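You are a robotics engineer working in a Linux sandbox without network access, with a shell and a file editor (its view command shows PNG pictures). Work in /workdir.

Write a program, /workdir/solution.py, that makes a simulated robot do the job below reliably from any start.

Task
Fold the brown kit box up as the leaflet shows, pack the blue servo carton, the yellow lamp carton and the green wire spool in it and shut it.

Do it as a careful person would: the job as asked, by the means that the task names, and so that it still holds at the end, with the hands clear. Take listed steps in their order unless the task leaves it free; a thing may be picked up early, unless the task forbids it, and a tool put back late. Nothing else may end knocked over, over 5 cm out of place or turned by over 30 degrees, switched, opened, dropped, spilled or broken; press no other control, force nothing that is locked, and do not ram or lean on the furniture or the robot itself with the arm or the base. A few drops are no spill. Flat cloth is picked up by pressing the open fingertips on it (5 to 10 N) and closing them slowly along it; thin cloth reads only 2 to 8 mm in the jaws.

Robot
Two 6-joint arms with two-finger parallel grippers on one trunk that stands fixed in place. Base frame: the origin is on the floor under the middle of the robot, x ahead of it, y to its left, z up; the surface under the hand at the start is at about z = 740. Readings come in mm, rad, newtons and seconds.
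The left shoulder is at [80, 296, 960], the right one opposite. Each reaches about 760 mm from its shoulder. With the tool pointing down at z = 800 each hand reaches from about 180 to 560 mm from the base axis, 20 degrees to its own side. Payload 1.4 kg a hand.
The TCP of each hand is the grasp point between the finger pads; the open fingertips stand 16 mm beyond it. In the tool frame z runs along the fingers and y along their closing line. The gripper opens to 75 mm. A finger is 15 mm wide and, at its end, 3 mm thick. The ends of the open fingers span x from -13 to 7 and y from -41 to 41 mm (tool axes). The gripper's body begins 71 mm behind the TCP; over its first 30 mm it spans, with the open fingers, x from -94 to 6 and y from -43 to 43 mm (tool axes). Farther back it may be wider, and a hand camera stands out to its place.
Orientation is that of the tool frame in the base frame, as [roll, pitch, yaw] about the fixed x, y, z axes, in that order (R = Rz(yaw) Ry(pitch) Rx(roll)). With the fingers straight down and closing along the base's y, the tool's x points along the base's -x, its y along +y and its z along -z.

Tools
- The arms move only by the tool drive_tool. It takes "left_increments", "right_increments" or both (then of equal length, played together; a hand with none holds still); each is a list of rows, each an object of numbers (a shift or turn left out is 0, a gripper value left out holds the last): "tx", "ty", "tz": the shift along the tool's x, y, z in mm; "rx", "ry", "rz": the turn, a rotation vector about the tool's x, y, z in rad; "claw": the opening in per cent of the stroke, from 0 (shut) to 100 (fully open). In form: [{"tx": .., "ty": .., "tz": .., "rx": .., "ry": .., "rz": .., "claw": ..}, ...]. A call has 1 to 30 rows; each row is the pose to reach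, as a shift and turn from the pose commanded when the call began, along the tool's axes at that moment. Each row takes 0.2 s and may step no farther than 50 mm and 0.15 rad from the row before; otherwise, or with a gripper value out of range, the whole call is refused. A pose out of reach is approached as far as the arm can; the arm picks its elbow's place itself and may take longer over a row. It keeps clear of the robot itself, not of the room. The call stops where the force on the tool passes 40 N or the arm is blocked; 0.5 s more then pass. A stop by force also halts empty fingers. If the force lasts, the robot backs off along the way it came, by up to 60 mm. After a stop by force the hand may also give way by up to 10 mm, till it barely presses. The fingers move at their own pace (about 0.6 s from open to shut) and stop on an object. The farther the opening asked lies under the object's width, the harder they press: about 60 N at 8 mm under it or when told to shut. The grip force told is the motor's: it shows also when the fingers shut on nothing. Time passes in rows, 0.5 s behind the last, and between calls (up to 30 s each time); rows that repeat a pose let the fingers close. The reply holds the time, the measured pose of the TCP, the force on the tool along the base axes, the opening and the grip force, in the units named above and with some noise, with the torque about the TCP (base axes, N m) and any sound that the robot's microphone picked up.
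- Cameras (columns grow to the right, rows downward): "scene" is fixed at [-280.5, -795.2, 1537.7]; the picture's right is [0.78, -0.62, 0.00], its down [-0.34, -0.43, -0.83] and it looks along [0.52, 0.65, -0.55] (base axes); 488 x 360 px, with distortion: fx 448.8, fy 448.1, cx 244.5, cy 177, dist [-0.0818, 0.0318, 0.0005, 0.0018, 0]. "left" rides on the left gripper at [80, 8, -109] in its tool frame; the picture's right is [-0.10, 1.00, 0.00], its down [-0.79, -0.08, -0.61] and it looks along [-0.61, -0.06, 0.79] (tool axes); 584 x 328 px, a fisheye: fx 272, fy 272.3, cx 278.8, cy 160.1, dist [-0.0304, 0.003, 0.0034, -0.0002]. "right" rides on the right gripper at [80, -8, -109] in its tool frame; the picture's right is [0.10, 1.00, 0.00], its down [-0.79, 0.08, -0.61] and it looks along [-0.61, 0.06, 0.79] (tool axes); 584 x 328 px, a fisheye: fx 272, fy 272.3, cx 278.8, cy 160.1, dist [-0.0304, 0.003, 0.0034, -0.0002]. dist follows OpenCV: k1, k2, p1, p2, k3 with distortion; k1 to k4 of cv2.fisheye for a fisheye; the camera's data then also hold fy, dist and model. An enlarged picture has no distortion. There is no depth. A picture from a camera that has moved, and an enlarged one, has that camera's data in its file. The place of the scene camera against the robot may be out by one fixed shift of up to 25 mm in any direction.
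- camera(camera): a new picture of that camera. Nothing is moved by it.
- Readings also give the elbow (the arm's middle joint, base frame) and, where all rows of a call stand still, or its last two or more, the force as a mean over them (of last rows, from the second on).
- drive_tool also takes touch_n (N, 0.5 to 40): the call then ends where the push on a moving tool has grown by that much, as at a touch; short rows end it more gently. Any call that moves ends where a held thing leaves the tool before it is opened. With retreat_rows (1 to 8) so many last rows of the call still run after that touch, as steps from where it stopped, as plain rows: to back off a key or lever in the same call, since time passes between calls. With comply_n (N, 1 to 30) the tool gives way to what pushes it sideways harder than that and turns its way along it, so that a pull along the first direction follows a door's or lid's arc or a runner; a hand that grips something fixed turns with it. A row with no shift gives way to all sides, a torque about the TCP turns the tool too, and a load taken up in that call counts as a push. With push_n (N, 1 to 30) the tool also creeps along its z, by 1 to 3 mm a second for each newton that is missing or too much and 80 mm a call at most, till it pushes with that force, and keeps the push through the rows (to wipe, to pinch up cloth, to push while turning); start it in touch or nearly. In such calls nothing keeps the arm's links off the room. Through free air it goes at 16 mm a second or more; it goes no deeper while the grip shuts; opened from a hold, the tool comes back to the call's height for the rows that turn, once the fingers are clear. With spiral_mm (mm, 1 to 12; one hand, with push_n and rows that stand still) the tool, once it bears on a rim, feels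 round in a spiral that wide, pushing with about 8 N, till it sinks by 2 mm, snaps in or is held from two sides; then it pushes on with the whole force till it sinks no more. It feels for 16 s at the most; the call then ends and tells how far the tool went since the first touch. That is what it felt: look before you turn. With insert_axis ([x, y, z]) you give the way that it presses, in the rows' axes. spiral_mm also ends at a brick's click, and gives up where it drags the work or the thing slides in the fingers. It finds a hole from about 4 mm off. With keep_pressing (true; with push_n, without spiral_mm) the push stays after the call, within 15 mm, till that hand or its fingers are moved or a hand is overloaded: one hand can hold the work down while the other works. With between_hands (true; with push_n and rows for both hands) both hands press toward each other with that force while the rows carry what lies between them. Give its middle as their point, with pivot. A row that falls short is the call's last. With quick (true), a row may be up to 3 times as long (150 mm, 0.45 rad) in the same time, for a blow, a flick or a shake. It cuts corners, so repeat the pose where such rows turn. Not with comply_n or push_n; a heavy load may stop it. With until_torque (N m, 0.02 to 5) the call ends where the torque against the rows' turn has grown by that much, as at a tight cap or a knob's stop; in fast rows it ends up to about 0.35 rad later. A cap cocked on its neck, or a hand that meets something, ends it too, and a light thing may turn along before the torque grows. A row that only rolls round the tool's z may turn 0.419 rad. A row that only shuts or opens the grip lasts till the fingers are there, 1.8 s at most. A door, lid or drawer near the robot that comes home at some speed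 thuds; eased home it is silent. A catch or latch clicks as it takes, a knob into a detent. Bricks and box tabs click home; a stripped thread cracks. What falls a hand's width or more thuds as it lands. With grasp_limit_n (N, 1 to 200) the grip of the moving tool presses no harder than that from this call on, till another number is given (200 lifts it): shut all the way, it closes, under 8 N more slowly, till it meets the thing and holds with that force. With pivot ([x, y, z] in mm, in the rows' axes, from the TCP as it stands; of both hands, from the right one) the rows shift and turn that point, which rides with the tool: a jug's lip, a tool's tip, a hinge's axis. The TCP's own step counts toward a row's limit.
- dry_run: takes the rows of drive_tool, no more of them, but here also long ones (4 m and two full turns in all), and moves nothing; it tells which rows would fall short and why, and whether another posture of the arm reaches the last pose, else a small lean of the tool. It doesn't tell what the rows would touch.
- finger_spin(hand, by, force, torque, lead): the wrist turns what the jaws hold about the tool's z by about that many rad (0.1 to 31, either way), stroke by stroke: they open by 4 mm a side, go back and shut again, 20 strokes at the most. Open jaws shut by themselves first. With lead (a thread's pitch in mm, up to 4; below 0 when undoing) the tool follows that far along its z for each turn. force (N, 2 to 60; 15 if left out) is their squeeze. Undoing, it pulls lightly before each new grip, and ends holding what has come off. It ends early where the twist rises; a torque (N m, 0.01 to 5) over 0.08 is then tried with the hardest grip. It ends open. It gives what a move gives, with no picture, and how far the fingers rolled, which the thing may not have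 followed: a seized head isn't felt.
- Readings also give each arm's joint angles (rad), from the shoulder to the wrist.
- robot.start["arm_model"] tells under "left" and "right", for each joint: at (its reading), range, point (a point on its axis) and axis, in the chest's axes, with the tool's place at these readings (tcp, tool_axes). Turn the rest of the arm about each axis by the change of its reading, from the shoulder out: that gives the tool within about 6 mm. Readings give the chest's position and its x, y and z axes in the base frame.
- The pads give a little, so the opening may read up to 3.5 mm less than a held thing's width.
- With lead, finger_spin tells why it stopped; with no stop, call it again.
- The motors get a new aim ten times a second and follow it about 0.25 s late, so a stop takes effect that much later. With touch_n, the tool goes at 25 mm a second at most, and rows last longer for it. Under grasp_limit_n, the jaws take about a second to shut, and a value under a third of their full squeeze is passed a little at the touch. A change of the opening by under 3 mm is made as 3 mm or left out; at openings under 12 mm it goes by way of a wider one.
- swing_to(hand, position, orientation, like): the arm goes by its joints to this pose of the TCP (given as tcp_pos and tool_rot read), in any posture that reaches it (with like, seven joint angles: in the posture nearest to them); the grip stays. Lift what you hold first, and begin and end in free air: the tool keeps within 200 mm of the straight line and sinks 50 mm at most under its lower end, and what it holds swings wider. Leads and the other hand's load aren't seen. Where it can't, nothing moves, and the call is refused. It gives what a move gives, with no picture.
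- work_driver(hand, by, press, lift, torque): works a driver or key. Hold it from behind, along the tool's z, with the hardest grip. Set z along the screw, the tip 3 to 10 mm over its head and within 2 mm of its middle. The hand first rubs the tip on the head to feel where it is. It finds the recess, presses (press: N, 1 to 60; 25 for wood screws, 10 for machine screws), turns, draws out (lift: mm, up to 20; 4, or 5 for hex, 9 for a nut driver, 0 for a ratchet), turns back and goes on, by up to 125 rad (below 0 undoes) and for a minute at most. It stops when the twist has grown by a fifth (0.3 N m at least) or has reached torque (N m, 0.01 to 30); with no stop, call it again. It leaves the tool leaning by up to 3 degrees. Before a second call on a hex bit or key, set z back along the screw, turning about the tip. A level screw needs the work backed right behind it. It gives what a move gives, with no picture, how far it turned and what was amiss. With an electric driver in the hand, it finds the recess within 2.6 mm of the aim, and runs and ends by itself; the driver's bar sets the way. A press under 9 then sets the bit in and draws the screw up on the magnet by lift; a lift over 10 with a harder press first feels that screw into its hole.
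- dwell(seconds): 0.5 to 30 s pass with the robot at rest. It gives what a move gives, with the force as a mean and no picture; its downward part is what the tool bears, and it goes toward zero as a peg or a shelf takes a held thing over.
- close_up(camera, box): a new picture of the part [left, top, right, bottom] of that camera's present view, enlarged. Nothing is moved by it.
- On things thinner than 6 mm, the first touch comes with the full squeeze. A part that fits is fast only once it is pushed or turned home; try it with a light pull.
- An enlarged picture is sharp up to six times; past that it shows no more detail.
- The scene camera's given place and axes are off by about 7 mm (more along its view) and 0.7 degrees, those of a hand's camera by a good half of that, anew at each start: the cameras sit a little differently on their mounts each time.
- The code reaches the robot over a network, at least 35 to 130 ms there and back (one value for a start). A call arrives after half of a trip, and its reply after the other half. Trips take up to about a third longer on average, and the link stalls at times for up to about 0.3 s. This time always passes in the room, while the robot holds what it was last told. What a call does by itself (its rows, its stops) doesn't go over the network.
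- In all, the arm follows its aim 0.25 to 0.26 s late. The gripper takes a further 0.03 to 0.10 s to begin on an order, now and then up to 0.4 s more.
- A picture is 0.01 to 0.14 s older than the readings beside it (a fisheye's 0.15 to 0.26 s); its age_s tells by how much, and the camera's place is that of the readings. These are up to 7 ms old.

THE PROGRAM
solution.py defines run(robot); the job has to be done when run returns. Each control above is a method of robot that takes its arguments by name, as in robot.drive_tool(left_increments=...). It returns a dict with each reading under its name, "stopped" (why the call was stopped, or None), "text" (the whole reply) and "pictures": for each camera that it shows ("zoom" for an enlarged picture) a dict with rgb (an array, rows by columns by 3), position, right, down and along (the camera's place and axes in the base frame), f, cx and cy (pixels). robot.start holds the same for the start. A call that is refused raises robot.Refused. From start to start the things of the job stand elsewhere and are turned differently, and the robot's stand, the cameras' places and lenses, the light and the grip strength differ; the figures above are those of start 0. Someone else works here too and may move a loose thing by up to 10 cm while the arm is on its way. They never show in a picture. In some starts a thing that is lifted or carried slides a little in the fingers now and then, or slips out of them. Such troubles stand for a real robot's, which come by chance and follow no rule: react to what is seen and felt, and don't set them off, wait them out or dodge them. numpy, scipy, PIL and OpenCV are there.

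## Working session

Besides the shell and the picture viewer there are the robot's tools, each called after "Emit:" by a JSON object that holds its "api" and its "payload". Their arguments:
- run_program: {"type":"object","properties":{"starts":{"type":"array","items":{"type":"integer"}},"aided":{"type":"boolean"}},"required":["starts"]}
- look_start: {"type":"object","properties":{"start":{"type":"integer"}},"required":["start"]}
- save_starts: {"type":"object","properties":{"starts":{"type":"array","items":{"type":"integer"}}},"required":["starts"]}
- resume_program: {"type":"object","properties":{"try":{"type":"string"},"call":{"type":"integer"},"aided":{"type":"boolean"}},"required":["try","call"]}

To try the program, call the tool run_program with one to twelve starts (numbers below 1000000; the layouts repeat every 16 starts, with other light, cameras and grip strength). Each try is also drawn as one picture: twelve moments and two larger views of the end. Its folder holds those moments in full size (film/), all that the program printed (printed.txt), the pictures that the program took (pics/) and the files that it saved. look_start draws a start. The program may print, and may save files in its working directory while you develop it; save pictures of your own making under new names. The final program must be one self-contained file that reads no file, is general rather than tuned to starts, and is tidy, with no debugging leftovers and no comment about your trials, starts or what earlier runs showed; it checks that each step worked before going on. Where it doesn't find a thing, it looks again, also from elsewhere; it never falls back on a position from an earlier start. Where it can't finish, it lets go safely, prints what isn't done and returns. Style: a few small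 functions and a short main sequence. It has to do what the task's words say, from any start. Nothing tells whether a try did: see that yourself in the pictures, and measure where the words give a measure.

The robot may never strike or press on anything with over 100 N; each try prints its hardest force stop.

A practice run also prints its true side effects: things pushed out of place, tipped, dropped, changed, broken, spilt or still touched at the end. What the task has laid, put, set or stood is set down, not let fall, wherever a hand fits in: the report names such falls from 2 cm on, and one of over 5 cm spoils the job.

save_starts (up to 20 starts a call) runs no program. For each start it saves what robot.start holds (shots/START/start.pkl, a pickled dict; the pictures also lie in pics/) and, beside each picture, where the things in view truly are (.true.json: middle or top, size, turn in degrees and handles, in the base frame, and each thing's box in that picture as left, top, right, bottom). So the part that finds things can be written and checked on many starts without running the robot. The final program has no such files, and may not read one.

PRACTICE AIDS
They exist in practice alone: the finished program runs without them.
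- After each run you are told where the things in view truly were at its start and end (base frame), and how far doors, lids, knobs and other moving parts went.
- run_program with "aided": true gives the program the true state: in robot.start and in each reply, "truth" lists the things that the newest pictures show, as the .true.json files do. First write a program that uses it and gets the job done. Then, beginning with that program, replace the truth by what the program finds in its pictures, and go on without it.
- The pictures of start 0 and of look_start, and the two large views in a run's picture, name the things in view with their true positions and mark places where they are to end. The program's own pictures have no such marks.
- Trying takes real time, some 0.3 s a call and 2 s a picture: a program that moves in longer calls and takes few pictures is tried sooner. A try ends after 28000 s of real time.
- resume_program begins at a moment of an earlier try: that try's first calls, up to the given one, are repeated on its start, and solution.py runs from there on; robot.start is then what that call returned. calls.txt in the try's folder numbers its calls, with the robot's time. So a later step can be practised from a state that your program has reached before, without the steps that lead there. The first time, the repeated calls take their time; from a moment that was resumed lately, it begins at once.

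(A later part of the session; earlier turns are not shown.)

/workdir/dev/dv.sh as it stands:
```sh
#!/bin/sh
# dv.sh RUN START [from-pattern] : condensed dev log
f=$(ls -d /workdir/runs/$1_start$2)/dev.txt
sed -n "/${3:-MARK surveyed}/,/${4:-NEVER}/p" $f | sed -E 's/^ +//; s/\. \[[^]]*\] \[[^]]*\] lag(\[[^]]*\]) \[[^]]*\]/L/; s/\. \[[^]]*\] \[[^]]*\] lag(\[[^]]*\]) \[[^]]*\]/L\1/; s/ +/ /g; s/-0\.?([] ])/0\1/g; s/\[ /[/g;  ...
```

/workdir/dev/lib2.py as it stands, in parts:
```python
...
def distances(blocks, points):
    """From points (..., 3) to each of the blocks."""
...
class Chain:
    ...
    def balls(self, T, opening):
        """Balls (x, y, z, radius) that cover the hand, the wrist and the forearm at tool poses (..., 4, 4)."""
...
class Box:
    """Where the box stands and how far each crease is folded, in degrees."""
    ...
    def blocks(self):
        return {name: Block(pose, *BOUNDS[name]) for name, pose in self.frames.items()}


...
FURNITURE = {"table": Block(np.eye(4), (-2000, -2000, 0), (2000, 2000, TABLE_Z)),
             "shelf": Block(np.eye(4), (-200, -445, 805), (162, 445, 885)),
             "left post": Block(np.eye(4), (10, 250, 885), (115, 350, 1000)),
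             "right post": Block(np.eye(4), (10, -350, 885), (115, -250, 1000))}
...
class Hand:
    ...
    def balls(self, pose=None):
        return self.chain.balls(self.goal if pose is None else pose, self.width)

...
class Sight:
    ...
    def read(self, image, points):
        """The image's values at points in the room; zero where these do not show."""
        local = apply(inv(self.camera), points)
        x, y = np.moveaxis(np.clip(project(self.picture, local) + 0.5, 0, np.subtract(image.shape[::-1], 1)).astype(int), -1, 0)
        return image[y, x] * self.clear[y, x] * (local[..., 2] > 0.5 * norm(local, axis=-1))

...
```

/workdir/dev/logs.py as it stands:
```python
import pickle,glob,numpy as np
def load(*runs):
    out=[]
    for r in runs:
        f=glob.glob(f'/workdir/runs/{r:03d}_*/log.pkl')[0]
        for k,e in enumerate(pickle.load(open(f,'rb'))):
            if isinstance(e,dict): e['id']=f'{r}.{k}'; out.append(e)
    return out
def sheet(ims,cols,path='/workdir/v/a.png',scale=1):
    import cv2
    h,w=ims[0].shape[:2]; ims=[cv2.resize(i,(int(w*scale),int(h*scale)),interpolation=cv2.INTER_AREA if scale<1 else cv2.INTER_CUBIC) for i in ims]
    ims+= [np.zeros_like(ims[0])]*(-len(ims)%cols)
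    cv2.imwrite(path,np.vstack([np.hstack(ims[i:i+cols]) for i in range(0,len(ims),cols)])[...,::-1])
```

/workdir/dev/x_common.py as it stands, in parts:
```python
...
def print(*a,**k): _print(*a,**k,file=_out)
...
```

```bash
cd /workdir/dev; export OMP_NUM_THREADS=1; cat > an52.py <<'E'
from vw import *
import re
for run in ['069_start1']+[f'068_start{s}' for s in (0,1,2,3,5,7,8,9,10,11,12,15)]:
    txt=open(f'/workdir/runs/{run}/dev.txt').read(); L=pickle.load(open(f'/workdir/runs/{run}/log.pkl','rb'))
    for m in re.finditer(r'ROLL\n(?:(?!ROLL|PUSH).*\n)*?  hold (\w+) (.*)\n\s+see(\d+).*\n  work.*\n((?:.*\n)*?)\s+see(\d+)',txt):
        e=L[int(m[3])]; b=Box(*e['prior']); balls=e['balls'][m[1]=='right']; t=e['true'][1]; t2=L[int(m[5])]['true'][1]
        bl=b.blocks(); names=[n for n in bl if 'ear' in n or 'side' in n]
        d=distances([bl[n] for n in names],balls[:,:3])-balls[:,3:]
        k=np.unravel_index(d.argmin(),d.shape)
        moves=np.array([[float(x) for x in re.findall(r'\[([^\]]*)\]',l)[3].split()] for l in m[4].split('\n') if 'lag[' in l])
        print(run[4:],m[2],names[k[1]],'ball',k[0],d.min().round(),'rbe %.0f>%.0f lbe %.0f>%.0f'%(t['right back ear'],t2['right back ear'],t['left back ear'],t2['left back ear']),moves.min(0),moves.max(0))
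E
python an52.py
```

```text
start1 [-33.8  40.5   3.4] [0.07, -0.14, -0.99] left side ball 14 3.0 rbe 97>96 lbe 92>75 [-0.4 -0.1 -0.4] [ 1.6  1.  -0. ]
start0 [51.1 35.3  2.8] [-0.15, -0.08, -0.98] right back ear ball 9 0.0 rbe 93>93 lbe 89>88 [-0.  -1.5 -0.6] [3.4 1.5 0.1]
start1 [28.6 53.   2.7] [0.0, -0.33, -0.94] left back ear ball 16 4.0 rbe 97>98 lbe 92>92 [-0.3 -1.1 -0.4] [1.7 0.4 0.1]
start1 [13.6 44.7  4. ] [-0.24, -0.42, -0.88] right back ear ball 7 11.0 rbe 97>97 lbe 92>92 [-0.2 -1.8 -0.4] [1.5 0.6 0.2]
start2 [25.2 50.6  1. ] [0.01, -0.17, -0.98] right back ear ball 2 2.0 rbe 95>95 lbe 93>92 [-0.6 -1.1 -0.3] [1.  0.2 0.4]
start2 [-41.4  43.2   1.2] [-0.0, -0.17, -0.99] left back ear ball 7 4.0 rbe 95>95 lbe 92>92 [-0.2 -1.2 -0.4] [3.5 0.9 0.1]
start2 [44.7 -4.8  2.1] [-0.17, -0.29, -0.94] right back ear ball 20 9.0 rbe 95>95 lbe 92>92 [-0.3 -2.3 -0.3] [1.3 0.4 2.3]
start3 [24.7 42.1  3.7] [-0.0, -0.17, -0.99] left back ear ball 17 4.0 rbe 94>83 lbe 90>90 [-0.7 -1.5 -0.4] [1.2 0.  0.3]
start5 [32.5 55.8  3.3] [0.0, -0.18, -0.98] right back ear ball 2 7.0 rbe 94>94 lbe 90>90 [-0.7 -0.7 -0.3] [1.  0.8 0.3]
start7 [26.7 39.5  3.4] [-0.17, -0.29, -0.94] right back ear ball 10 1.0 rbe 95>95 lbe 88>88 [-0.7 -1.8 -0.3] [ 0.9  0.5 -0. ]
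start8 [-3.4 32.   3.8] [-0.17, -0.29, -0.94] left back ear ball 14 6.0 rbe 95>95 lbe 90>90 [-0.6 -1.  -0.1] [0.4 0.6 0.4]
start9 [-1.3 43.2  3.6] [-0.17, -0.29, -0.94] left back ear ball 9 8.0 rbe 98>99 lbe 86>86 [ 0.  -0.8 -1.4] [2.1 1.4 0.1]
start9 [22.8 39.2  3.6] [-0.09, -0.15, -0.98] right back ear ball 7 9.0 rbe 98>80 lbe 86>86 [-0.5 -0.9 -0.9] [1.  1.6 0.1]
start9 [-42.2  27.8   3.7] [-0.18, -0.28, -0.94] left back ear ball 12 2.0 rbe 99>99 lbe 78>70 [-2.  -2.8 -0.6] [0.2 0.3 1.2]
start9 [32.9 22.6  3.1] [-0.34, 0.0, -0.94] right back ear ball 12 15.0 rbe 98>98 lbe 96>96 [-0.5 -2.  -1. ] [1.1 1.  0.4]
start10 [34.1 44.2  3.3] [-0.0, -0.17, -0.99] right back ear ball 7 1.0 rbe 94>94 lbe 93>92 [-0.6 -2.2 -0.2] [3.4 1.1 2.3]
start11 [-50.3  49.    3.2] [-0.09, -0.15, -0.98] left side ball 9 0.0 rbe 91>91 lbe 87>87 [-0.6 -2.2 -0.8] [4.1 1.8 0.1]
start11 [-61.8  34.    3.7] [-0.07, -0.15, -0.99] left side ball 4 -10.0 rbe 91>91 lbe 56>70 [-0.4 -2.1  0. ] [10.5  0.3  0.7]
start11 [45.  38.6  3.7] [-0.18, -0.0, -0.98] right back ear ball 9 6.0 rbe 91>91 lbe 95>95 [ 0.  -1.5 -1.4] [2.4 2.3 0.1]
start12 [-39.9  24.6   2.1] [-0.17, -0.27, -0.95] left back ear ball 12 1.0 rbe 96>96 lbe 80>76 [-0.2 -1.8 -0.4] [ 0.7  0.4 -0. ]
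start12 [-37.2  27.3   1.5] [-0.01, -0.33, -0.94] left side ball 14 1.0 rbe 96>96 lbe 94>94 [-0.5 -1.3 -0.3] [4.1 1.9 0.2]
start12 [-42.5  21.6   2.3] [-0.17, -0.27, -0.95] left back ear ball 12 -1.0 rbe 96>96 lbe 79>76 [-0.3 -1.2 -0.4] [0.7 0.7 0.1]
start15 [-0.  46.5  3.8] [0.0, -0.17, -0.99] left back ear ball 4 1.0 rbe 95>95 lbe 90>90 [-0.6 -1.2 -0.4] [0.7 1.4 0.2]
```

```bash
cd /workdir/dev; ./dv.sh 068 7 "MARK raised" "TRANSFER" | cut -c1-330; for s in 8 2; do echo == $s; ./dv.sh 068 $s "MARK packed" | cut -c1-200 | tr '\n' '|' | sed 's/|L / ;/g' | tr '|' '\n'; done
```

```text
MARK raised 919.6 (377,-40,199) fw90 wt90 iw90 bw44 l24 lf32 rs90 rfe90 rbe95 ls90 lfe90 lbe89
TWIST right lid wing 154
plan (377,-40,199) -inf None way [[425.0, 30.0, 52.0]]
SLIDE [16. 23. -49.] right side left 0.98
see75 l t955 145/49 (375,-39,199) T (380,-36,199) | amiss rbe ;. pinched right side [9.4 -10.5 -1.7] [-0.06, -0.0, -1.0] w2  ;. carried w2 
see76 l t972 131/18 (381,-12,150) rbe99 lbe92 T (385,-9,150) rbe95 
SLIDE [22. 21. -49.] right side left 0.99
see77 l t984 114/13 (381,-14,150) T (385,-9,150) rbe95  ;. pinched right side [8.3 -2.3 0.9] [-0.07, 0.0, -1.0] w2 rbe95 lbe89 ;. carried w2 rbe95 lbe89
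see78 l t998 51/10 (400,11,101) T (404,16,100) rbe95 
SLIDE [25. 19. -49.] left side right 0.97
see79 r t1008 139/21 (400,12,100) rbe94 T (404,16,100)  ;. pinched left side [10.6 -27.1 -1.4] [0.06, 0.01, -1.0] w2  ;. carried w2 
see80 r t1022 22/57 (424,31,52) T (423,25,52) | amiss rs ls
see81 r t1027 67/3 (421,21,52) T (423,25,52) 
plan (421,21,52) -0.64 left
see82 r t1033 149/16 (421,21,52) T (423,25,52)  ;hold right [-53.4 -10.2 3.6] [0.42, 0.24, -0.88]
see83 l t1039 107/18 (419,24,52) T (423,25,52)  ;work left [[-0.86, 0.21, 0.45], [-0.5, -0.35, -0.79], [121.43, 152.65, 113.97]] ;. pinched [26.9 -17. 0] [-0.5 -0.9 0.] [22.9 -17.2 -1.] w2  ;. held w2 rlw151
see84 l t1068 135/17 (419,26,52) bw46 l19 lf32 rlw92 T (423,25,52) l23 rlw151 | amiss iw
see85 l t1078 171/14 (421,23,52) lbe92 T (423,25,52) 
TWIST left lid wing 154
plan (421,23,52) -inf None way [[425.0, -30.0, 128.0]]
SLIDE [2. -26. 38.] left side right 0.97
see86 r t1104 108/8 (420,23,52) T (423,25,52)  ;. pinched left side [9.8 28.6 -2.7] [0.07, -0.05, -1.0] w2 bw43 lbe89 ;. carried w2 bw43 lbe89
see87 r t1116 84/5 (421,-7,91) T (425,-5,90) bw42 
SLIDE [4. -23. 37.] right side left 0.98
see88 l t1125 107/6 (422,-8,90) T (425,-5,90)  ;. pinched right side [9.4 -20.3 4.3] [-0.06, 0.0, -1.0] w2 bw42 ;. carried w2 bw42
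see89 l t1139 100/17 (419,-24,127) T (423,-19,127) 
plan (419,-24,127) -0.21 right
see90 l t1143 111/7 (420,-22,127) T (423,-19,127)  ;hold left [45.4 -11.3 2.] [-0.34, -0.0, -0.94]
see91 r t1149 100/35 (417,-24,127) T (423,-19,127) | amiss wt ;work right [[0.9, 0.2, 0.39], [0.44, -0.39, -0.81], [-121.2, 152.79, 107.0]] ;. pinched [27.7 23.7 0] [-0.4 0.9 0.] [30.1 19.7 -3.1] w2  ;. held w2 bw37 l25 llw150
see92 r t1178 158/26 (419,-22,127) lf147 rlw86 T (423,-19,128) lf32 
MARK wings 1181.1 (419,-22,127) fw90 wt90 iw90 bw40 l23 lf147 rs90 rfe90 rbe93 rlw86 ls90 lfe90 lbe89 llw86
plan (419,-22,127) -inf None way [[410.0, -20.0, 175.0]]
SLIDE [-9. 2. 48.] right side left 0.97
see93 l t1194 134/81 (420,-21,127) T (423,-19,128) lf32 | amiss l rlw ;. pinched right side [10.1 -7.2 2.5] [-0.06, 0.01, -1.0] w2 lf32 ;. carried w2 lf32
see94 l t1206 130/29 (405,-16,175) rbe96 rlw73 T (408,-14,174) lf32 rlw85 | amiss lf
plan (405,-16,175) 0.86 right
TRANSFER blue servo carton -0.92 left ([0.21, -0.04, -0.98], '(436,-48,200)')
== 8

MARK packed 1571.0 (387,-16,175) fw90 wt90 iw90 bw37 l19 lf57 rs90 rfe90 rbe98 rlw84 ls90 lfe90 lbe92 llw86
SHUT
plan (387,-16,175) 0.7 right
see127 l t1575 167/29 (385,-18,175) rlw90 T (386,-17,175) rbe94 rlw85 
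 amiss l ;hold left [-0.8 -78.4 50.8] [-0.09, 0.5, -0.86]
see128 r t1583 49/0 (383,-15,175) T (386,-17,175) rbe94 rlw85  ;work right [[1.0, -0.0, 0.0], [-0.0, -0.85, -0.53], [1.0, 168.16, 56.81]] ;w10 rbe94 rlw85 lbe89 ;w20 bw66 l24 rbe94 rlw85 lbe89 ;w36 bw90 l34 rbe94 rlw85 ;w39 bw91 l43 rbe94 rlw85 ;w39 bw91 l46 rbe94 rlw86 ;w39 bw91 l57 rbe94 rlw87
see129 l t1595 116/5 (385,-19,175) l58 T (386,-17,175) rbe94  ;w46 l61 rbe94 rlw87 ;w44 l63 rbe94 rlw87 ;w40 l66 lf64 rbe94 rlw87 ;w37 l69 lf78 rbe94 rlw87 ;w30 l70 lf96 rbe94 rlw87 ;w30 l75 lf98 rbe94 rlw87 ;w30 bw87 l83 lf96 rbe92 rlw88 ;w36 bw86 l84 lf92 rbe89 rlw88 lbe89 ;bw86 l84 lf92 rbe89 rlw87 lbe89 ;bw87 l86 lf91 rbe89 rlw87 lbe89 ;bw88 l94 lf86 rbe90 rlw87 lbe90 ;. pressed bw88 l94 lf86 rbe90 rlw87 lbe90
see130 l t1622 129/15 (386,-23,174) bw95 l83 T (387,-17,174) bw88 l94 lf86 rbe90 
apart [88.2 120. 34.8]
see131 l t1626 91/8 (383,-15,175) l90 T (387,-17,174) l94 lf86 rbe90 
apart [171.4 206.2 49.2]
see132 l t1631 97/5 (385,-16,175) l91 lf90 T (387,-17,174) lf86 rbe90 
apart [265.4 299.8 61.]
see133 l t1636 115/17 (382,-17,175) l89 lf53 T (387,-17,174) l94 lf86 rbe90 
apart [352.8 404.6 90.]
see134 l t1641 103/23 (388,-16,174) l87 T (387,-17,174) l94 lf86 rbe90 
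see135 l t1650 106/36 (386,-14,174) lf76 T (387,-17,174) l94 lf86 rbe90 
see136 r t1661 44/37 (382,-15,175) lf68 T (387,-17,174) l94 lf86 rbe90 
 amiss lf
see137 r t1667 83/25 (386,-16,174) lf70 T (387,-17,174) l94 lf86 rbe90 
see138 l t1678 93/2 (386,-18,174) l90 lf64 T (387,-17,174) l94 lf86 rbe90 
see139 l t1682 96/2 (385,-17,174) lf65 T (387,-17,174) lf86 rbe90 
TROUBLE the box cannot be made out
see140 r t1688 119/9 (385,-17,175) bw86 T (387,-17,174) lf86 rbe90 
DONE fw89 wt88 iw91 bw88 l94 lf86 rs90 rfe90 rbe90 rlw88 ls90 lfe90 lbe90 llw88
MARK end 1698.3 (385,-17,175) fw90 wt90 iw90 bw86 l91 lf60 rs90 rfe90 rbe99 rlw90 ls90 lfe90 lbe92 llw86
== 2

MARK packed 1860.7 (411,-18,174) fw90 wt90 iw90 bw38 l23 lf54 rs90 rfe90 rbe93 rlw86 ls90 lfe90 lbe92 llw85
SHUT
plan (411,-18,174) 0.52 right
see131 l t1866 147/24 (410,-19,174) T (414,-22,174) 
 amiss l ;hold left [-1.9 -79.2 52.7] [-0.18, 0.49, -0.85]
see132 r t1873 50/0 (408,-17,174) T (414,-22,174)  ;work right [[1.0, -0.0, 0.0], [-0.0, -0.85, -0.53], [1.0, 164.53, 60.03]] ;w10  ;w20 bw67 l27 ;w36 bw91 l37 ;w39 bw91 l44 ;w39 bw91 l47 ;w39 bw91 l56
see133 l t1886 113/5 (411,-21,173) l57 T (414,-22,174)  ;w46 l60 ;w43 l63 ;w39 l67 lf63 ;w37 l70 lf78 ;w30 l71 lf99 ;w30 l75 lf99 ;w30 bw86 l83 lf94 rbe90 lbe90 ;w30 bw86 l84 lf94 rbe89 lbe89 ;w36 bw87 l84 lf91 rbe89 lbe89 ;bw87 l84 lf91 rbe89 lbe89 ;bw87 l86 lf91 rbe89 lbe89 ;bw88 l94 lf85 rbe89 lbe90 ;bw88 l95 lf85 rbe89 lbe90 ;. pressed bw88 l95 lf85 rbe89 lbe90
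see134 l t1916 103/11 (406,-18,173) l89 lf60 T (414,-23,173) l95 lf85 rbe89 
 amiss bw
apart [85.4 96.4 6.8]
see135 l t1920 124/18 (411,-18,173) bw85 l97 lf90 T (414,-23,173) lf85 rbe89 
 amiss iw
apart [198.6 165.8 43.2]
see136 l t1925 97/8 (411,-19,173) bw87 l92 lf90 T (414,-23,173) lf85 rbe89 
apart [290.8 253.8 62.]
see137 l t1929 116/41 (410,-20,173) bw87 l94 lf90 T (414,-23,173) lf85 rbe89 
 amiss iw bw
apart [382.2 335.2 86.4]
DONE fw89 wt89 iw90 bw88 l95 lf85 rs90 rfe90 rbe89 rlw88 ls90 lfe90 lbe89 llw88
MARK end 1939.5 (410,-20,173) fw89 wt89 iw90 bw87 l94 lf90 rs89 rfe90 rbe93 rlw87 ls90 lfe90 lbe92 llw85
```

```bash
cd /workdir/dev; for s in 8 2; do grep -B6 "pressed" ../runs/068_start$s/dev.txt | cut -c1-150; done; ./dv.sh 068 5 "MARK surveyed" "MARK sides" | cut -c1-250 | grep -B9 -A3 "SAYS" | head -48
```

```text
     . [-0.   5.  -2.4] [-0.6 -0.3  1.2] lag[-2.3 -2.  -1.7] [ 0.4 -3.2 -5.1] w30  l75 lf98 rbe94 rlw87
     . [-0.   5.  -1.9] [-0.8 -0.5  1. ] lag[-0.9 -3.4 -2.1] [ 1.6 -2.2 -7.8] w30  bw87 l83 lf96 rbe92 rlw88
     . [0. 0. 0.] [0. 0. 0.] lag[-0.1  0.  -0. ] [-0.8  2.7 -2.3] w36  bw86 l84 lf92 rbe89 rlw88 lbe89
     . [0. 0. 0.] [-0.  0. -0.] lag[-1.1  1.1  0.1] [-0.8  2.7 -2.3]   bw86 l84 lf92 rbe89 rlw87 lbe89
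     . [ 0.  0. -2.] [-0.1  0.1 -0.1] lag[-2.7  1.4  2.7] [-0.4  2.8 -3.3]   bw87 l86 lf91 rbe89 rlw87 lbe89
     . [ 0.  0. -3.] [-0.2  0.1  0.3] lag[-2.4  2.5  3.9] [ 0.5  3.5 -3.5]   bw88 l94 lf86 rbe90 rlw87 lbe90
     . pressed   bw88 l94 lf86 rbe90 rlw87 lbe90
     . [-0.   5.2 -1.9] [-0.6 -1.7  1.5] lag[-0.2 -3.5 -1.9] [ 2.2 -1.6 -9.1] w30  bw86 l84 lf94 rbe89 lbe89
     . [0. 0. 0.] [0. 0. 0.] lag[-0.1 -0.3  1.1] [-0.7  1.5 -0.9] w36  bw87 l84 lf91 rbe89 lbe89
     . [0. 0. 0.] [ 0.1 -0.1  0.2] lag[-1.1  0.9  1.1] [-0.5  1.8 -1. ]   bw87 l84 lf91 rbe89 lbe89
     . [ 0.  0. -2.] [ 0.  -0.1  0.3] lag[-3.4  2.3  3.1] [-1.4  2.6 -1.8]   bw87 l86 lf91 rbe89 lbe89
     . [ 0.  0. -3.] [-0.1 -0.   0.7] lag[-4.3  3.2  5. ] [-1.2  3.7 -3.1]   bw88 l94 lf85 rbe89 lbe90
     . [ 0.  0. -3.] [-0.2  0.1  1.3] lag[-2.7  2.6  5. ] [-0.9  4.2 -4. ]   bw88 l95 lf85 rbe89 lbe90
     . pressed   bw88 l95 lf85 rbe89 lbe90
see18 r t147 106/5 (337,-87,172) T (340,-87,172)  ;along 0.0 lean 0 side 1 tilt 42 ;. squeezed w68  ;. tilted w44 ls69
see19 r t163 124/7 (317,-87,174) ls39 T (317,-87,174) 
TURN left side
plan (317,-87,174) 0.45 right
see20 r t166 108/7 (315,-86,174) T (317,-87,174)  ;. pinched left side [23.2 8.7 -0.5] [0.15, -0.02, -0.99] w2 ls80 ;. carried w2 ls81
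see21 r t180 137/9 (309,-87,175) T (311,-87,175) 
PUSH left side 147
plan (309,-87,175) -0.03 right
see22 l t194 132/5 (309,-87,175) T (311,-87,175) 
SAYS 196.9 left hand out of reach, approached as far as the arm can: row 10 (row 10: the arm would meet the robot's body; short by 19.0 mm and 0.052 rad) ;hold left [26.1 -59. 0.7] [-0.14, 0.09, -0.99]
see23 r t202 69/16 (310,-86,175) T (311,-87,175)  ;work right [[-0.0, 1.0, -0.0], [0.34, 0.0, -0.94], [-138.48, 1.0, 29.8]]
SAYS 204.3 left hand out of reach, approached as far as the arm can: row 1 (row 1: the arm would meet the robot's body; short by 19.0 mm and 0.052 rad)
TROUBLE a hand was stopped
SAYS 205.6 left hand out of reach, approached as far as the arm can: row 1 (row 1: the arm would meet the robot's body; short by 4.0 mm and 0.0 rad)
SAYS 206.4 left hand out of reach, approached as far as the arm can: row 1 (row 1: the arm would meet the robot's body; short by 10.0 mm and 0.0 rad)
see24 r t210 100/3 (308,-86,175) T (310,-86,175) 
PUSH left side 147
plan (308,-86,175) -0.15 right
see25 l t219 137/8 (306,-85,176) T (308,-84,176) 
SAYS 221.6 left hand out of reach, approached as far as the arm can: row 9 (row 9: the arm would meet the robot's body; short by 8.0 mm and 0.017 rad) ;hold left [47.1 -43.7 0.5] [0.09, 0.15, -0.99]
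see26 r t226 71/11 (305,-84,176) T (308,-84,176)  ;work right [[-0.03, -0.98, 0.17], [0.3, -0.17, -0.94], [-138.67, 1.75, 28.14]]
SAYS 227.9 left hand out of reach, approached as far as the arm can: row 1 (row 1: the arm would meet the robot's body; short by 23.0 mm and 0.052 rad)
TROUBLE a hand was stopped
SAYS 229.2 left hand out of reach, approached as far as the arm can: row 1 (row 1: the arm would meet the robot's body; short by 4.0 mm and 0.0 rad)
see27 l t234 127/6 (305,-82,175) T (308,-82,176) 
PUSH left side 147
plan (305,-82,175) -0.09 right
see28 l t237 140/7 (306,-81,176) T (308,-82,176) 
SAYS 239.4 left hand out of reach, approached as far as the arm can: row 7 (row 7: the arm would meet the robot's body; short by 16.0 mm and 0.052 rad) ;hold left [49.1 -34.9 2.9] [0.0, 0.34, -0.94]
see29 r t249 90/29 (312,-81,176) ls57 T (308,-82,176) ls53 
SAYS 250.4 right hand out of reach, approached as far as the arm can: row 1 (row 1: joint 4 at its end (1 is at the shoulder); short by 5.0 mm and 0.0 rad) ;work right [[-0.0, 1.0, -0.0], [0.34, 0.0, -0.94], [-138.61, 1.0, 29.22]]
SAYS 251.2 left hand out of reach, approached as far as the arm can: row 1 (row 1: the arm would meet the robot's body; short by 25.0 mm and 0.07 rad)
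TROUBLE a hand was stopped
SAYS 252.5 left hand out of reach, approached as far as the arm can: row 1 (row 1: the arm would meet the robot's body; short by 5.0 mm and 0.0 rad)
see30 r t258 87/1 (306,-82,176) T (306,-81,176) 
PUSH left side 147
plan (306,-82,176) -0.1 right
```

```bash
cd /workdir/dev; export OMP_NUM_THREADS=1; grep -c "robot's body" ../runs/06[5-8]*/dev.txt | grep -v ":0"; grep -h SAYS ../runs/068*/dev.txt | sed -E 's/[0-9.]+//g' | cut -c1-130 | sort | uniq -c | sort -rn | head -20; cat > an53.py <<'E'
from vw import *
import re
R=[]
for run in [f'068_start{s}' for s in (0,1,2,3,5,7,8,9,10,11,12,15)]:
    txt=open(f'/workdir/runs/{run}/dev.txt').read(); L=pickle.load(open(f'/workdir/runs/{run}/log.pkl','rb'))
    for m in re.finditer(r'(.*)\n  hold (\w+) (.*)\n\s+see(\d+)',txt):
        e=L[int(m[4])]; balls=e['balls'][m[2]=='right']
        d=distances([FURNITURE['shelf']],balls[:-3,:3])[:,0]-balls[:-3,3]
        R.append((d.min().round(),run[4:],m[2],d.argmin(),balls[d.argmin()].round(),'BODY'*('body' in m[1])))
for r in sorted(R,key=lambda r:r[0])[:14]: print(*r)
print([r for r in R if r[-1]])
E
python an53.py
```

```text
../runs/068_start5/dev.txt:10
../runs/068_start9/dev.txt:1
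     11   SAYS  heard: click, click
     10   SAYS  left hand out of reach, approached as far as the arm can: row  (row : the arm would meet the robot's body; short by  mm an
      5   SAYS  stopped in row  (right hand): the arm was blocked (hand on something outside); the commanded pose is now the measured one
      4   SAYS  stopped in row  (left hand): the arm was blocked (hand on something outside); the commanded pose is now the measured one
      3   SAYS  stopped in row  (left hand): the held thing left the tool; the commanded pose is now the measured one
      3   SAYS  stopped in row  (left hand): the force on the tool passed its limit at  N (the readings are from after the stop); the comm
      3   SAYS  right hand out of reach, approached as far as the arm can: row  (row : the arm would meet the other arm; short by  mm and 
      3   SAYS  left hand out of reach, approached as far as the arm can: row  (row : joint  at its end ( is at the shoulder); short by  m
      2   SAYS  the left forearm leant on something, up to  N
      2   SAYS  right hand out of reach, approached as far as the arm can: row  (row : joint  at its end ( is at the shoulder); short by  
      1   SAYS  stopped in row  (right hand): the held thing left the tool; the commanded pose is now the measured one
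      1   SAYS  stopped in row  (right hand): the force on the tool passed its limit at  N (the readings are from after the stop); the com
      1   SAYS  right hand out of reach, approached as far as the arm can: row  (row : the arm would meet the robot's body; short by  mm a
      1   SAYS  left hand out of reach, approached as far as the arm can: row  (row : the arm would meet the other arm; short by  mm and  
      1   SAYS  left hand out of reach, approached as far as the arm can: row  (row : the arm can't take that pose from this posture; shor
5.0 start5 left 31 [203.  70. 866.  36.] 
7.0 start8 left 31 [ 205. -176.  861.   36.] 
8.0 start5 left 22 [190. -60. 851.  20.] BODY
11.0 start5 left 31 [ 209. -158.  871.   36.] 
12.0 start10 right 31 [ 210. -135.  864.   36.] 
16.0 start12 left 31 [214.  24. 824.  36.] 
17.0 start5 left 22 [199. -77. 848.  20.] BODY
17.0 start7 right 31 [215. -41. 877.  36.] 
21.0 start5 left 22 [203. -69. 829.  20.] BODY
23.0 start3 left 31 [220. -58. 893.  36.] 
26.0 start0 left 31 [224.   9. 846.  36.] 
27.0 start8 right 31 [ 225. -113.  866.   36.] 
29.0 start3 left 31 [ 227. -153.  872.   36.] 
29.0 start11 left 31 [227. -84. 821.  36.] 
[(np.float64(21.0), 'start5', 'left', np.int64(22), array([203., -69., 829.,  20.]), 'BODY'), (np.float64(17.0), 'start5', 'left', np.int64(22), array([199., -77., 848.,  20.]), 'BODY'), (np.float64(8.0), 'start5', 'left', np.int64(22), array([190., -60., 851.,  20.]), 'BODY')]
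```

```bash
cd /workdir/dev; for f in ../runs/068*/dev.txt; do s=$(echo $f | sed -E 's/.*start([0-9]+).*/\1/'); awk -v s=$s '/^(PRY|PUSH|TURN|ROLL|RAISE|TWIST|SHUT|SEAT|SLIDE|TRANSFER|TROUBLE)/{last=$0} /SAYS/ && !/click|held thing|robot.s body/{print s, substr(last,1,26), "|", substr($0,8,150)}' $f; done; grep -c TROUBLE ../runs/068*/dev.txt | tr '\n' ' ' | sed 's/..\/runs\/068_//g; s/\/dev.txt//g'
```

```text
0 PRY left side | 212.3 stopped in row 8 (right hand): the arm was blocked (hand on something outside); the commanded pose is now the measured one
0 PRY left side | 235.3 stopped in row 8 (right hand): the arm was blocked (hand on something outside); the commanded pose is now the measured one
10 PRY inner wall | 545.3 stopped in row 8 (right hand): the arm was blocked (hand on something outside); the commanded pose is now the measured one
11 PRY left side | 273.5 stopped in row 8 (right hand): the arm was blocked (hand on something outside); the commanded pose is now the measured one
11 ROLL | 852.8 left hand out of reach, approached as far as the arm can: row 5 (row 5: joint 4 at its end (1 is at the shoulder); short by 9.0 mm and 0.0 rad)
11 ROLL | 942.1 stopped in row 4 (left hand): the arm was blocked (hand on something outside); the commanded pose is now the measured one
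11 ROLL | 944.8 stopped in row 10 (left hand): the arm was blocked (hand on something outside); the commanded pose is now the measured one
11 ROLL | 951.7 left hand out of reach, approached as far as the arm can: row 5 (row 5: the arm can't take that pose from this posture; short by 12.0 mm and 0.0
12 PRY left side | 161.0 stopped in row 5 (right hand): the force on the tool passed its limit at 40 N (the readings are from after the stop); the commanded pose is now 
12 PUSH left back ear | 1010.2 stopped in row 9 (left hand): the force on the tool passed its limit at 40 N (the readings are from after the stop); the commanded pose is now 
12 RAISE LID | 1432.1 stopped in row 2 (left hand): the force on the tool passed its limit at 40 N (the readings are from after the stop); the commanded pose is now 
15 PRY left side | 238.9 stopped in row 8 (right hand): the arm was blocked (hand on something outside); the commanded pose is now the measured one
2 ROLL | 883.2 left hand out of reach, approached as far as the arm can: row 4 (row 4: joint 4 at its end (1 is at the shoulder); short by 13.0 mm and 0.0 rad)
2 ROLL | 1108.0 stopped in row 4 (left hand): the arm was blocked (hand on something outside); the commanded pose is now the measured one
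2 ROLL | 1110.4 stopped in row 9 (left hand): the arm was blocked (hand on something outside); the commanded pose is now the measured one
2 ROLL | 1280.2 stopped in row 2 (left hand): the force on the tool passed its limit at 40 N (the readings are from after the stop); the commanded pose is now 
5 PUSH left side 147 | 250.4 right hand out of reach, approached as far as the arm can: row 1 (row 1: joint 4 at its end (1 is at the shoulder); short by 5.0 mm and 0.0 rad)
7 RAISE LID | 897.0 the left forearm leant on something, up to 5 N
7 RAISE LID | 897.8 the left forearm leant on something, up to 4 N
9 PUSH right side 95 | 846.5 right hand out of reach, approached as far as the arm can: row 10 (row 10: the arm would meet the other arm; short by 10.0 mm and 0.087 rad)
9 PUSH right side 95 | 855.7 right hand out of reach, approached as far as the arm can: row 28 (row 28: the arm would meet the other arm; short by 4.0 mm and 0.017 rad)
9 PUSH right side 95 | 856.5 right hand out of reach, approached as far as the arm can: row 1 (row 1: the arm would meet the other arm; short by 11.0 mm and 0.035 rad)
9 TROUBLE no free way for th | 858.4 left hand out of reach, approached as far as the arm can: row 1 (row 1: the arm would meet the other arm; short by 20.0 mm and 0.0 rad)
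9 TROUBLE the card does not  | 1111.7 right hand out of reach, approached as far as the arm can: row 15 (row 15: joint 4 at its end (1 is at the shoulder); short by 21.0 mm and 0.01
9 SLIDE [ 22.  28. -66.] lef | 1851.4 left hand out of reach, approached as far as the arm can: row 3 (row 3: joint 4 at its end (1 is at the shoulder); short by 19.0 mm and 0.0 rad
start0:1 start1:3 start10:1 start11:2 start12:5 start15:1 start2:2 start3:17 start5:5 start7:1 start8:1 start9:9 
```

```bash
cd /workdir/dev; ./dv.sh 068 7 "RAISE LID" "MARK raised" | cut -c1-260 | tr '\n' '|' | sed 's/|L / ;/g' | tr '|' '\n'; ./dv.sh 068 12 "MARK front" | cut -c1-200 | tr '\n' '|' | sed 's/|L / ;/g' | tr '|' '\n' | head -24; grep -B8 -A8 "846.5" ../runs/068_start9/dev.txt | cut -c1-150; grep -B4 -A5 "212.3" ../runs/068_start0/dev.txt | cut -c1-130
```

```text
RAISE LID
plan (378,-48,197) -0.26 right
see72 l t872 167/16 (375,-46,197) T (378,-42,197) 
 amiss wt ;hold left [-42. -47.1 1.3] [-0.01, 0.17, -0.99]
see73 r t879 80/28 (377,-46,197) T (378,-42,197) 
 amiss l ;work right [[0.87, -0.42, -0.26], [-0.5, -0.73, -0.46], [2.8, 356.3, 30.43]] ; ; ; ;lf37 ;l9 lf39 ;l31 ;l55 ;bw8 l52 ;bw8 l51 ;bw9 l50 ;bw23 l42 ;bw45 l42 ;bw71 l41 ;bw72 l38
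SAYS 897.0 the left forearm leant on something, up to 5 N ;bw90 l28
SAYS 897.8 the left forearm leant on something, up to 4 N ;bw90 l28 ;. held bw90 l27
see74 r t917 208/44 (377,-40,199) T (380,-36,199) bw90 
MARK raised 919.6 (377,-40,199) fw90 wt90 iw90 bw44 l24 lf32 rs90 rfe90 rbe95 ls90 lfe90 lbe89

MARK front 1355.3 (349,-146,178) fw90 wt90 iw90 rs90 rfe90 rbe96 ls90 lfe90 lbe91
PRY lid flap
plan (349,-146,178) 1.0 right
see106 r t1364 113/19 (344,-143,179) lbe87 T (350,-145,178) lbe76 
 amiss iw ;along 0.0 lean 0 side 1 tilt 42 ;. squeezed w68 lbe76 ;. tilted w36 lf8 lbe76
see107 r t1382 175/15 (345,-143,179) lbe83 T (350,-145,178) lbe76 
PRY lid flap
plan (345,-143,179) 1.0 right
see108 r t1387 121/15 (344,-144,179) lbe79 T (350,-145,178) 
 amiss iw ;along 0.0 lean 0 side 1 tilt 42 ;. squeezed w68 lbe76 ;. tilted w48 lf66 lbe76
see109 r t1403 156/10 (344,-117,179) lf33 T (350,-118,178) 
RAISE LID
plan (344,-117,179) -0.19 right
see110 l t1409 78/4 (345,-117,178) lbe77 T (350,-118,178)  ;hold left [-24.3 -29. 3.8] [-0.0, 0.0, -1.0]
see111 r t1416 95/20 (346,-117,179) T (350,-118,178) 
 amiss l ;work right [[0.97, -0.22, -0.14], [-0.26, -0.82, -0.51], [-1.65, 356.42, 30.51]] ; ; ; ;lf37 ;bw10 l10 lf38 ;bw10 l41 ;bw10 l47 ;bw10 l47 ;bw9 l47 ;bw16 l41 ;bw17 l40 ;bw20 l61
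SAYS 1432.1 stopped in row 2 (left hand): the force on the tool passed its limit at 40 N (the readings are from after the stop); the commanded pose is now the measured one
TROUBLE a hand was stopped
see112 r t1438 16/39 (336,-107,173) bw-7 l108 lf36 rbe101 T (351,-17,171) bw6 l52 lf31 rbe95 
 amiss l
see113 r t1451 0/0 (346,-113,177) l97 T (331,155,167) bw3 l49 
see114 l t1466 8/105 (345,-126,174) l130 llw-3 T (340,166,166) l34 lbe79 
 amiss fw wt rs rbe rlw ls
  along 0.0 lean -24 side -1 tilt 42
     . squeezed w67  
     . tilted w49  wt54 iw11
    see68 l t827 252/38 (400,-57,181)  | true (401,-54,181)  | amiss l
PUSH right side 95
  plan (400,-57,181) 0.37 right way None
    see69 l t834 177/11 (397,-58,181)  | true (401,-54,181)  
  hold left [-16.4 -49.6   3.2] [-0.01, 0.35, -0.94]
  SAYS 846.5 right hand out of reach, approached as far as the arm can: row 10 (row 10: the arm would meet the other arm; short by 10.0 mm and 0.087 r
  SAYS 849.4 right hand out of reach, approached as far as the arm can: row 11 (row 11: the arm would meet the robot's body; short by 30.0 mm and 0.10
  SAYS 855.7 right hand out of reach, approached as far as the arm can: row 28 (row 28: the arm would meet the other arm; short by 4.0 mm and 0.017 ra
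  SAYS 856.5 right hand out of reach, approached as far as the arm can: row 1 (row 1: the arm would meet the other arm; short by 11.0 mm and 0.035 rad
TROUBLE no free way for the right hand
  SAYS 858.4 left hand out of reach, approached as far as the arm can: row 1 (row 1: the arm would meet the other arm; short by 20.0 mm and 0.0 rad)
    see70 r t866 143/48 (395,-58,181) rfe99 rbe97 lbe82 | true (399,-54,181) rfe93 lbe86 
PUSH right side 95
  plan (395,-58,181) 0.03 right way None
  plan (433,-20,163) 0.6 right way None
    see22 r t202 103/14 (433,-21,163)  | true (435,-26,162) rfe-10 rbe-10 | amiss rfe
  along -58.0 lean 18 side 1 tilt 42
     . squeezed w69  rfe-10 rbe-10
  SAYS 212.3 stopped in row 8 (right hand): the arm was blocked (hand on something outside); the commanded pose is now the measure
     . tilted w37 stopped in row 8 (right hand): rfe-10 rbe-10
    see23 r t220 120/12 (428,-23,163) rfe-10 ls5 | true (431,-26,162) rbe-10 
PRY left side
  plan (428,-23,163) 0.61 right way None
    see24 r t224 112/6 (429,-23,162) rfe-11 | true (431,-26,162) rbe-10 
```

```bash
cd /workdir/dev; grep -A48 "^SHUT" ../runs/068_start5/dev.txt | tail -36 | cut -c1-150; ls ../runs/068_start5/film | head -20; grep -i -E "side effects|tipped" ../runs/068_start0/*.txt | head -3 | cut -c1-300
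```

```text
     . pressed   l87 lf28
    see141 l t1686 92/80 (397,-11,174) bw57 l43 lf60 | true (401,-12,174) bw61 l59 lf45 | amiss rbe rlw llw
  apart [41.2  6.2 44. ]
    see142 l t1692 100/74 (397,-10,174) bw49 l34 lf59 | true (401,-10,174) l53 lf45 | amiss rlw llw
  apart [74.2 -8.8 99.6]
    see143 l t1698 243/41 (400,-10,174) bw56 l47 lf51 rlw84 | true (401,-10,174) bw52 l53 lf45 | amiss l
  apart [167.6  62.8 318. ]
    see144 l t1705 113/28 (398,-10,173) bw53 l51 lf46 rbe88 | true (401,-10,174) rlw88 
    see145 l t1714 199/29 (397,-10,173) lf46 | true (401,-10,174) rlw88 
SHUT
  plan (397,-10,173) 0.26 right way None
    see146 l t1718 153/21 (397,-11,173)  | true (401,-10,174) rlw88 | amiss rlw
  hold left [  0.2 -77.8  49.5] [-0.09, 0.5, -0.86]
    see147 r t1725 55/6 (396,-9,174)  | true (401,-10,174)  
  work right [[1.0, -0.0, 0.0], [-0.0, -0.85, -0.53], [1.0, 133.89, 72.47]]
     . [0. 0. 0.] [0. 0. 0.] lag[-0.2  0.2  1.1] [-0. -0. -0.] w10  rlw88
     . [ 0.  -1.1 -1. ] [0.  0.3 0.3] lag[-0.5 -0.2 -1.2] [ 0.4  0.5 -0.2] w20  bw74 l58 rlw88
     . [ 0.  -1.3 -3.2] [-0.1 -0.  -0.1] lag[ -0.9   2.5 -21. ] [ 0.3  0.4 -0.3] w35  bw91 l61 rbe93 rlw88
     . [ 0.  -2.1 -4. ] [-0.4 -1.7 -2.4] lag[ -0.8   6.8 -18.4] [ 0.5  1.2 -0.3] w38  bw91 l61 rbe94 rlw88 lbe93
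     . [ 0.  -3.1 -3.9] [-0.4 -1.4 -2.6] lag[ -0.7  10.6 -13.3] [ 0.3  1.5 -0.4] w38  bw90 l61 rbe94 rlw88
     . [ 0.  -2.6 -4.9] [-0.5 -0.4 -2.9] lag[ -0.6   8.4 -17.2] [ 0.4  1.1 -0.5] w38  bw91 l61 rbe94 rlw88
    see148 l t1737 91/2 (396,-13,173) l64 | true (401,-10,174) rbe94 rlw88 
     . [0. 0. 0.] [0. 0. 0.] lag[0.3 0.7 3.2] [ 0.1  0.2 -0. ] w46  rbe94 rlw88
     . [ 0.  0. -1.] [ 0.1 -0.   0.6] lag[-2.4  0.5  3.6] [ 0.1  0.2 -0. ] w46  rbe94 rlw88
     . [ 0.   1.4 -1.7] [-0.  -0.1  1.2] lag[-0.6 -3.1  1.8] [ 0.2 -0.5 -0.3] w41  l68 lf52 rbe94 rlw88
     . [ 0.   3.8 -2.6] [-0.  -0.4  1.7] lag[-1.5 -3.9  0.3] [ 0.1 -1.2 -0.7] w38  l73 lf54 rbe94 rlw88
     . [ 0.   6.1 -3.3] [-0.1 -0.9  1.9] lag[ -1.7 -17.7  -7. ] [-0.2 -5.5 -0. ] w29  l74 lf54 rbe94 rlw88
TROUBLE the card does not give way
    see149 r t1756 32/88 (395,4,176) l71 rlw73 | true (391,23,166) bw72 l58 lf57 rlw88 | amiss bw l rs
    see150 r t1766 31/58 (384,4,170) bw88 l55 lf49 | true (398,28,165) bw64 l60 lf57 rlw88 | amiss bw lf
    see151 l t1778 28/134 (387,-23,173) rlw91 | true (398,28,165) bw64 l53 lf57 | amiss fw wt l lf rlw
    see152 l t1784 26/70 (389,-6,167) bw103 l71 | true (398,28,165) bw64 l53 lf57 rlw88 | amiss lf ls
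    see153 r t1798 14/72 (395,-18,174) bw94 l70 rlw46 | true (397,28,165) bw60 l60 lf56 rlw88 | amiss bw l
    see154 r t1802 32/101 (393,-4,172) bw98 l70 | true (395,29,163) bw59 l59 lf56 rlw88 | amiss bw l rs
TROUBLE the box cannot be made out
MARK end 1806.5 (396,-13,173) fw90 wt90 iw90 bw91 l64 lf46 rs90 rfe90 rbe89 rlw83 ls90 lfe90 lbe90 llw89
00_0s.png
01_53s.png
02_110s.png
03_187s.png
04_266s.png
05_416s.png
06_573s.png
07_870s.png
08_1022s.png
09_1262s.png
10_1477s.png
11_1806s.png
```

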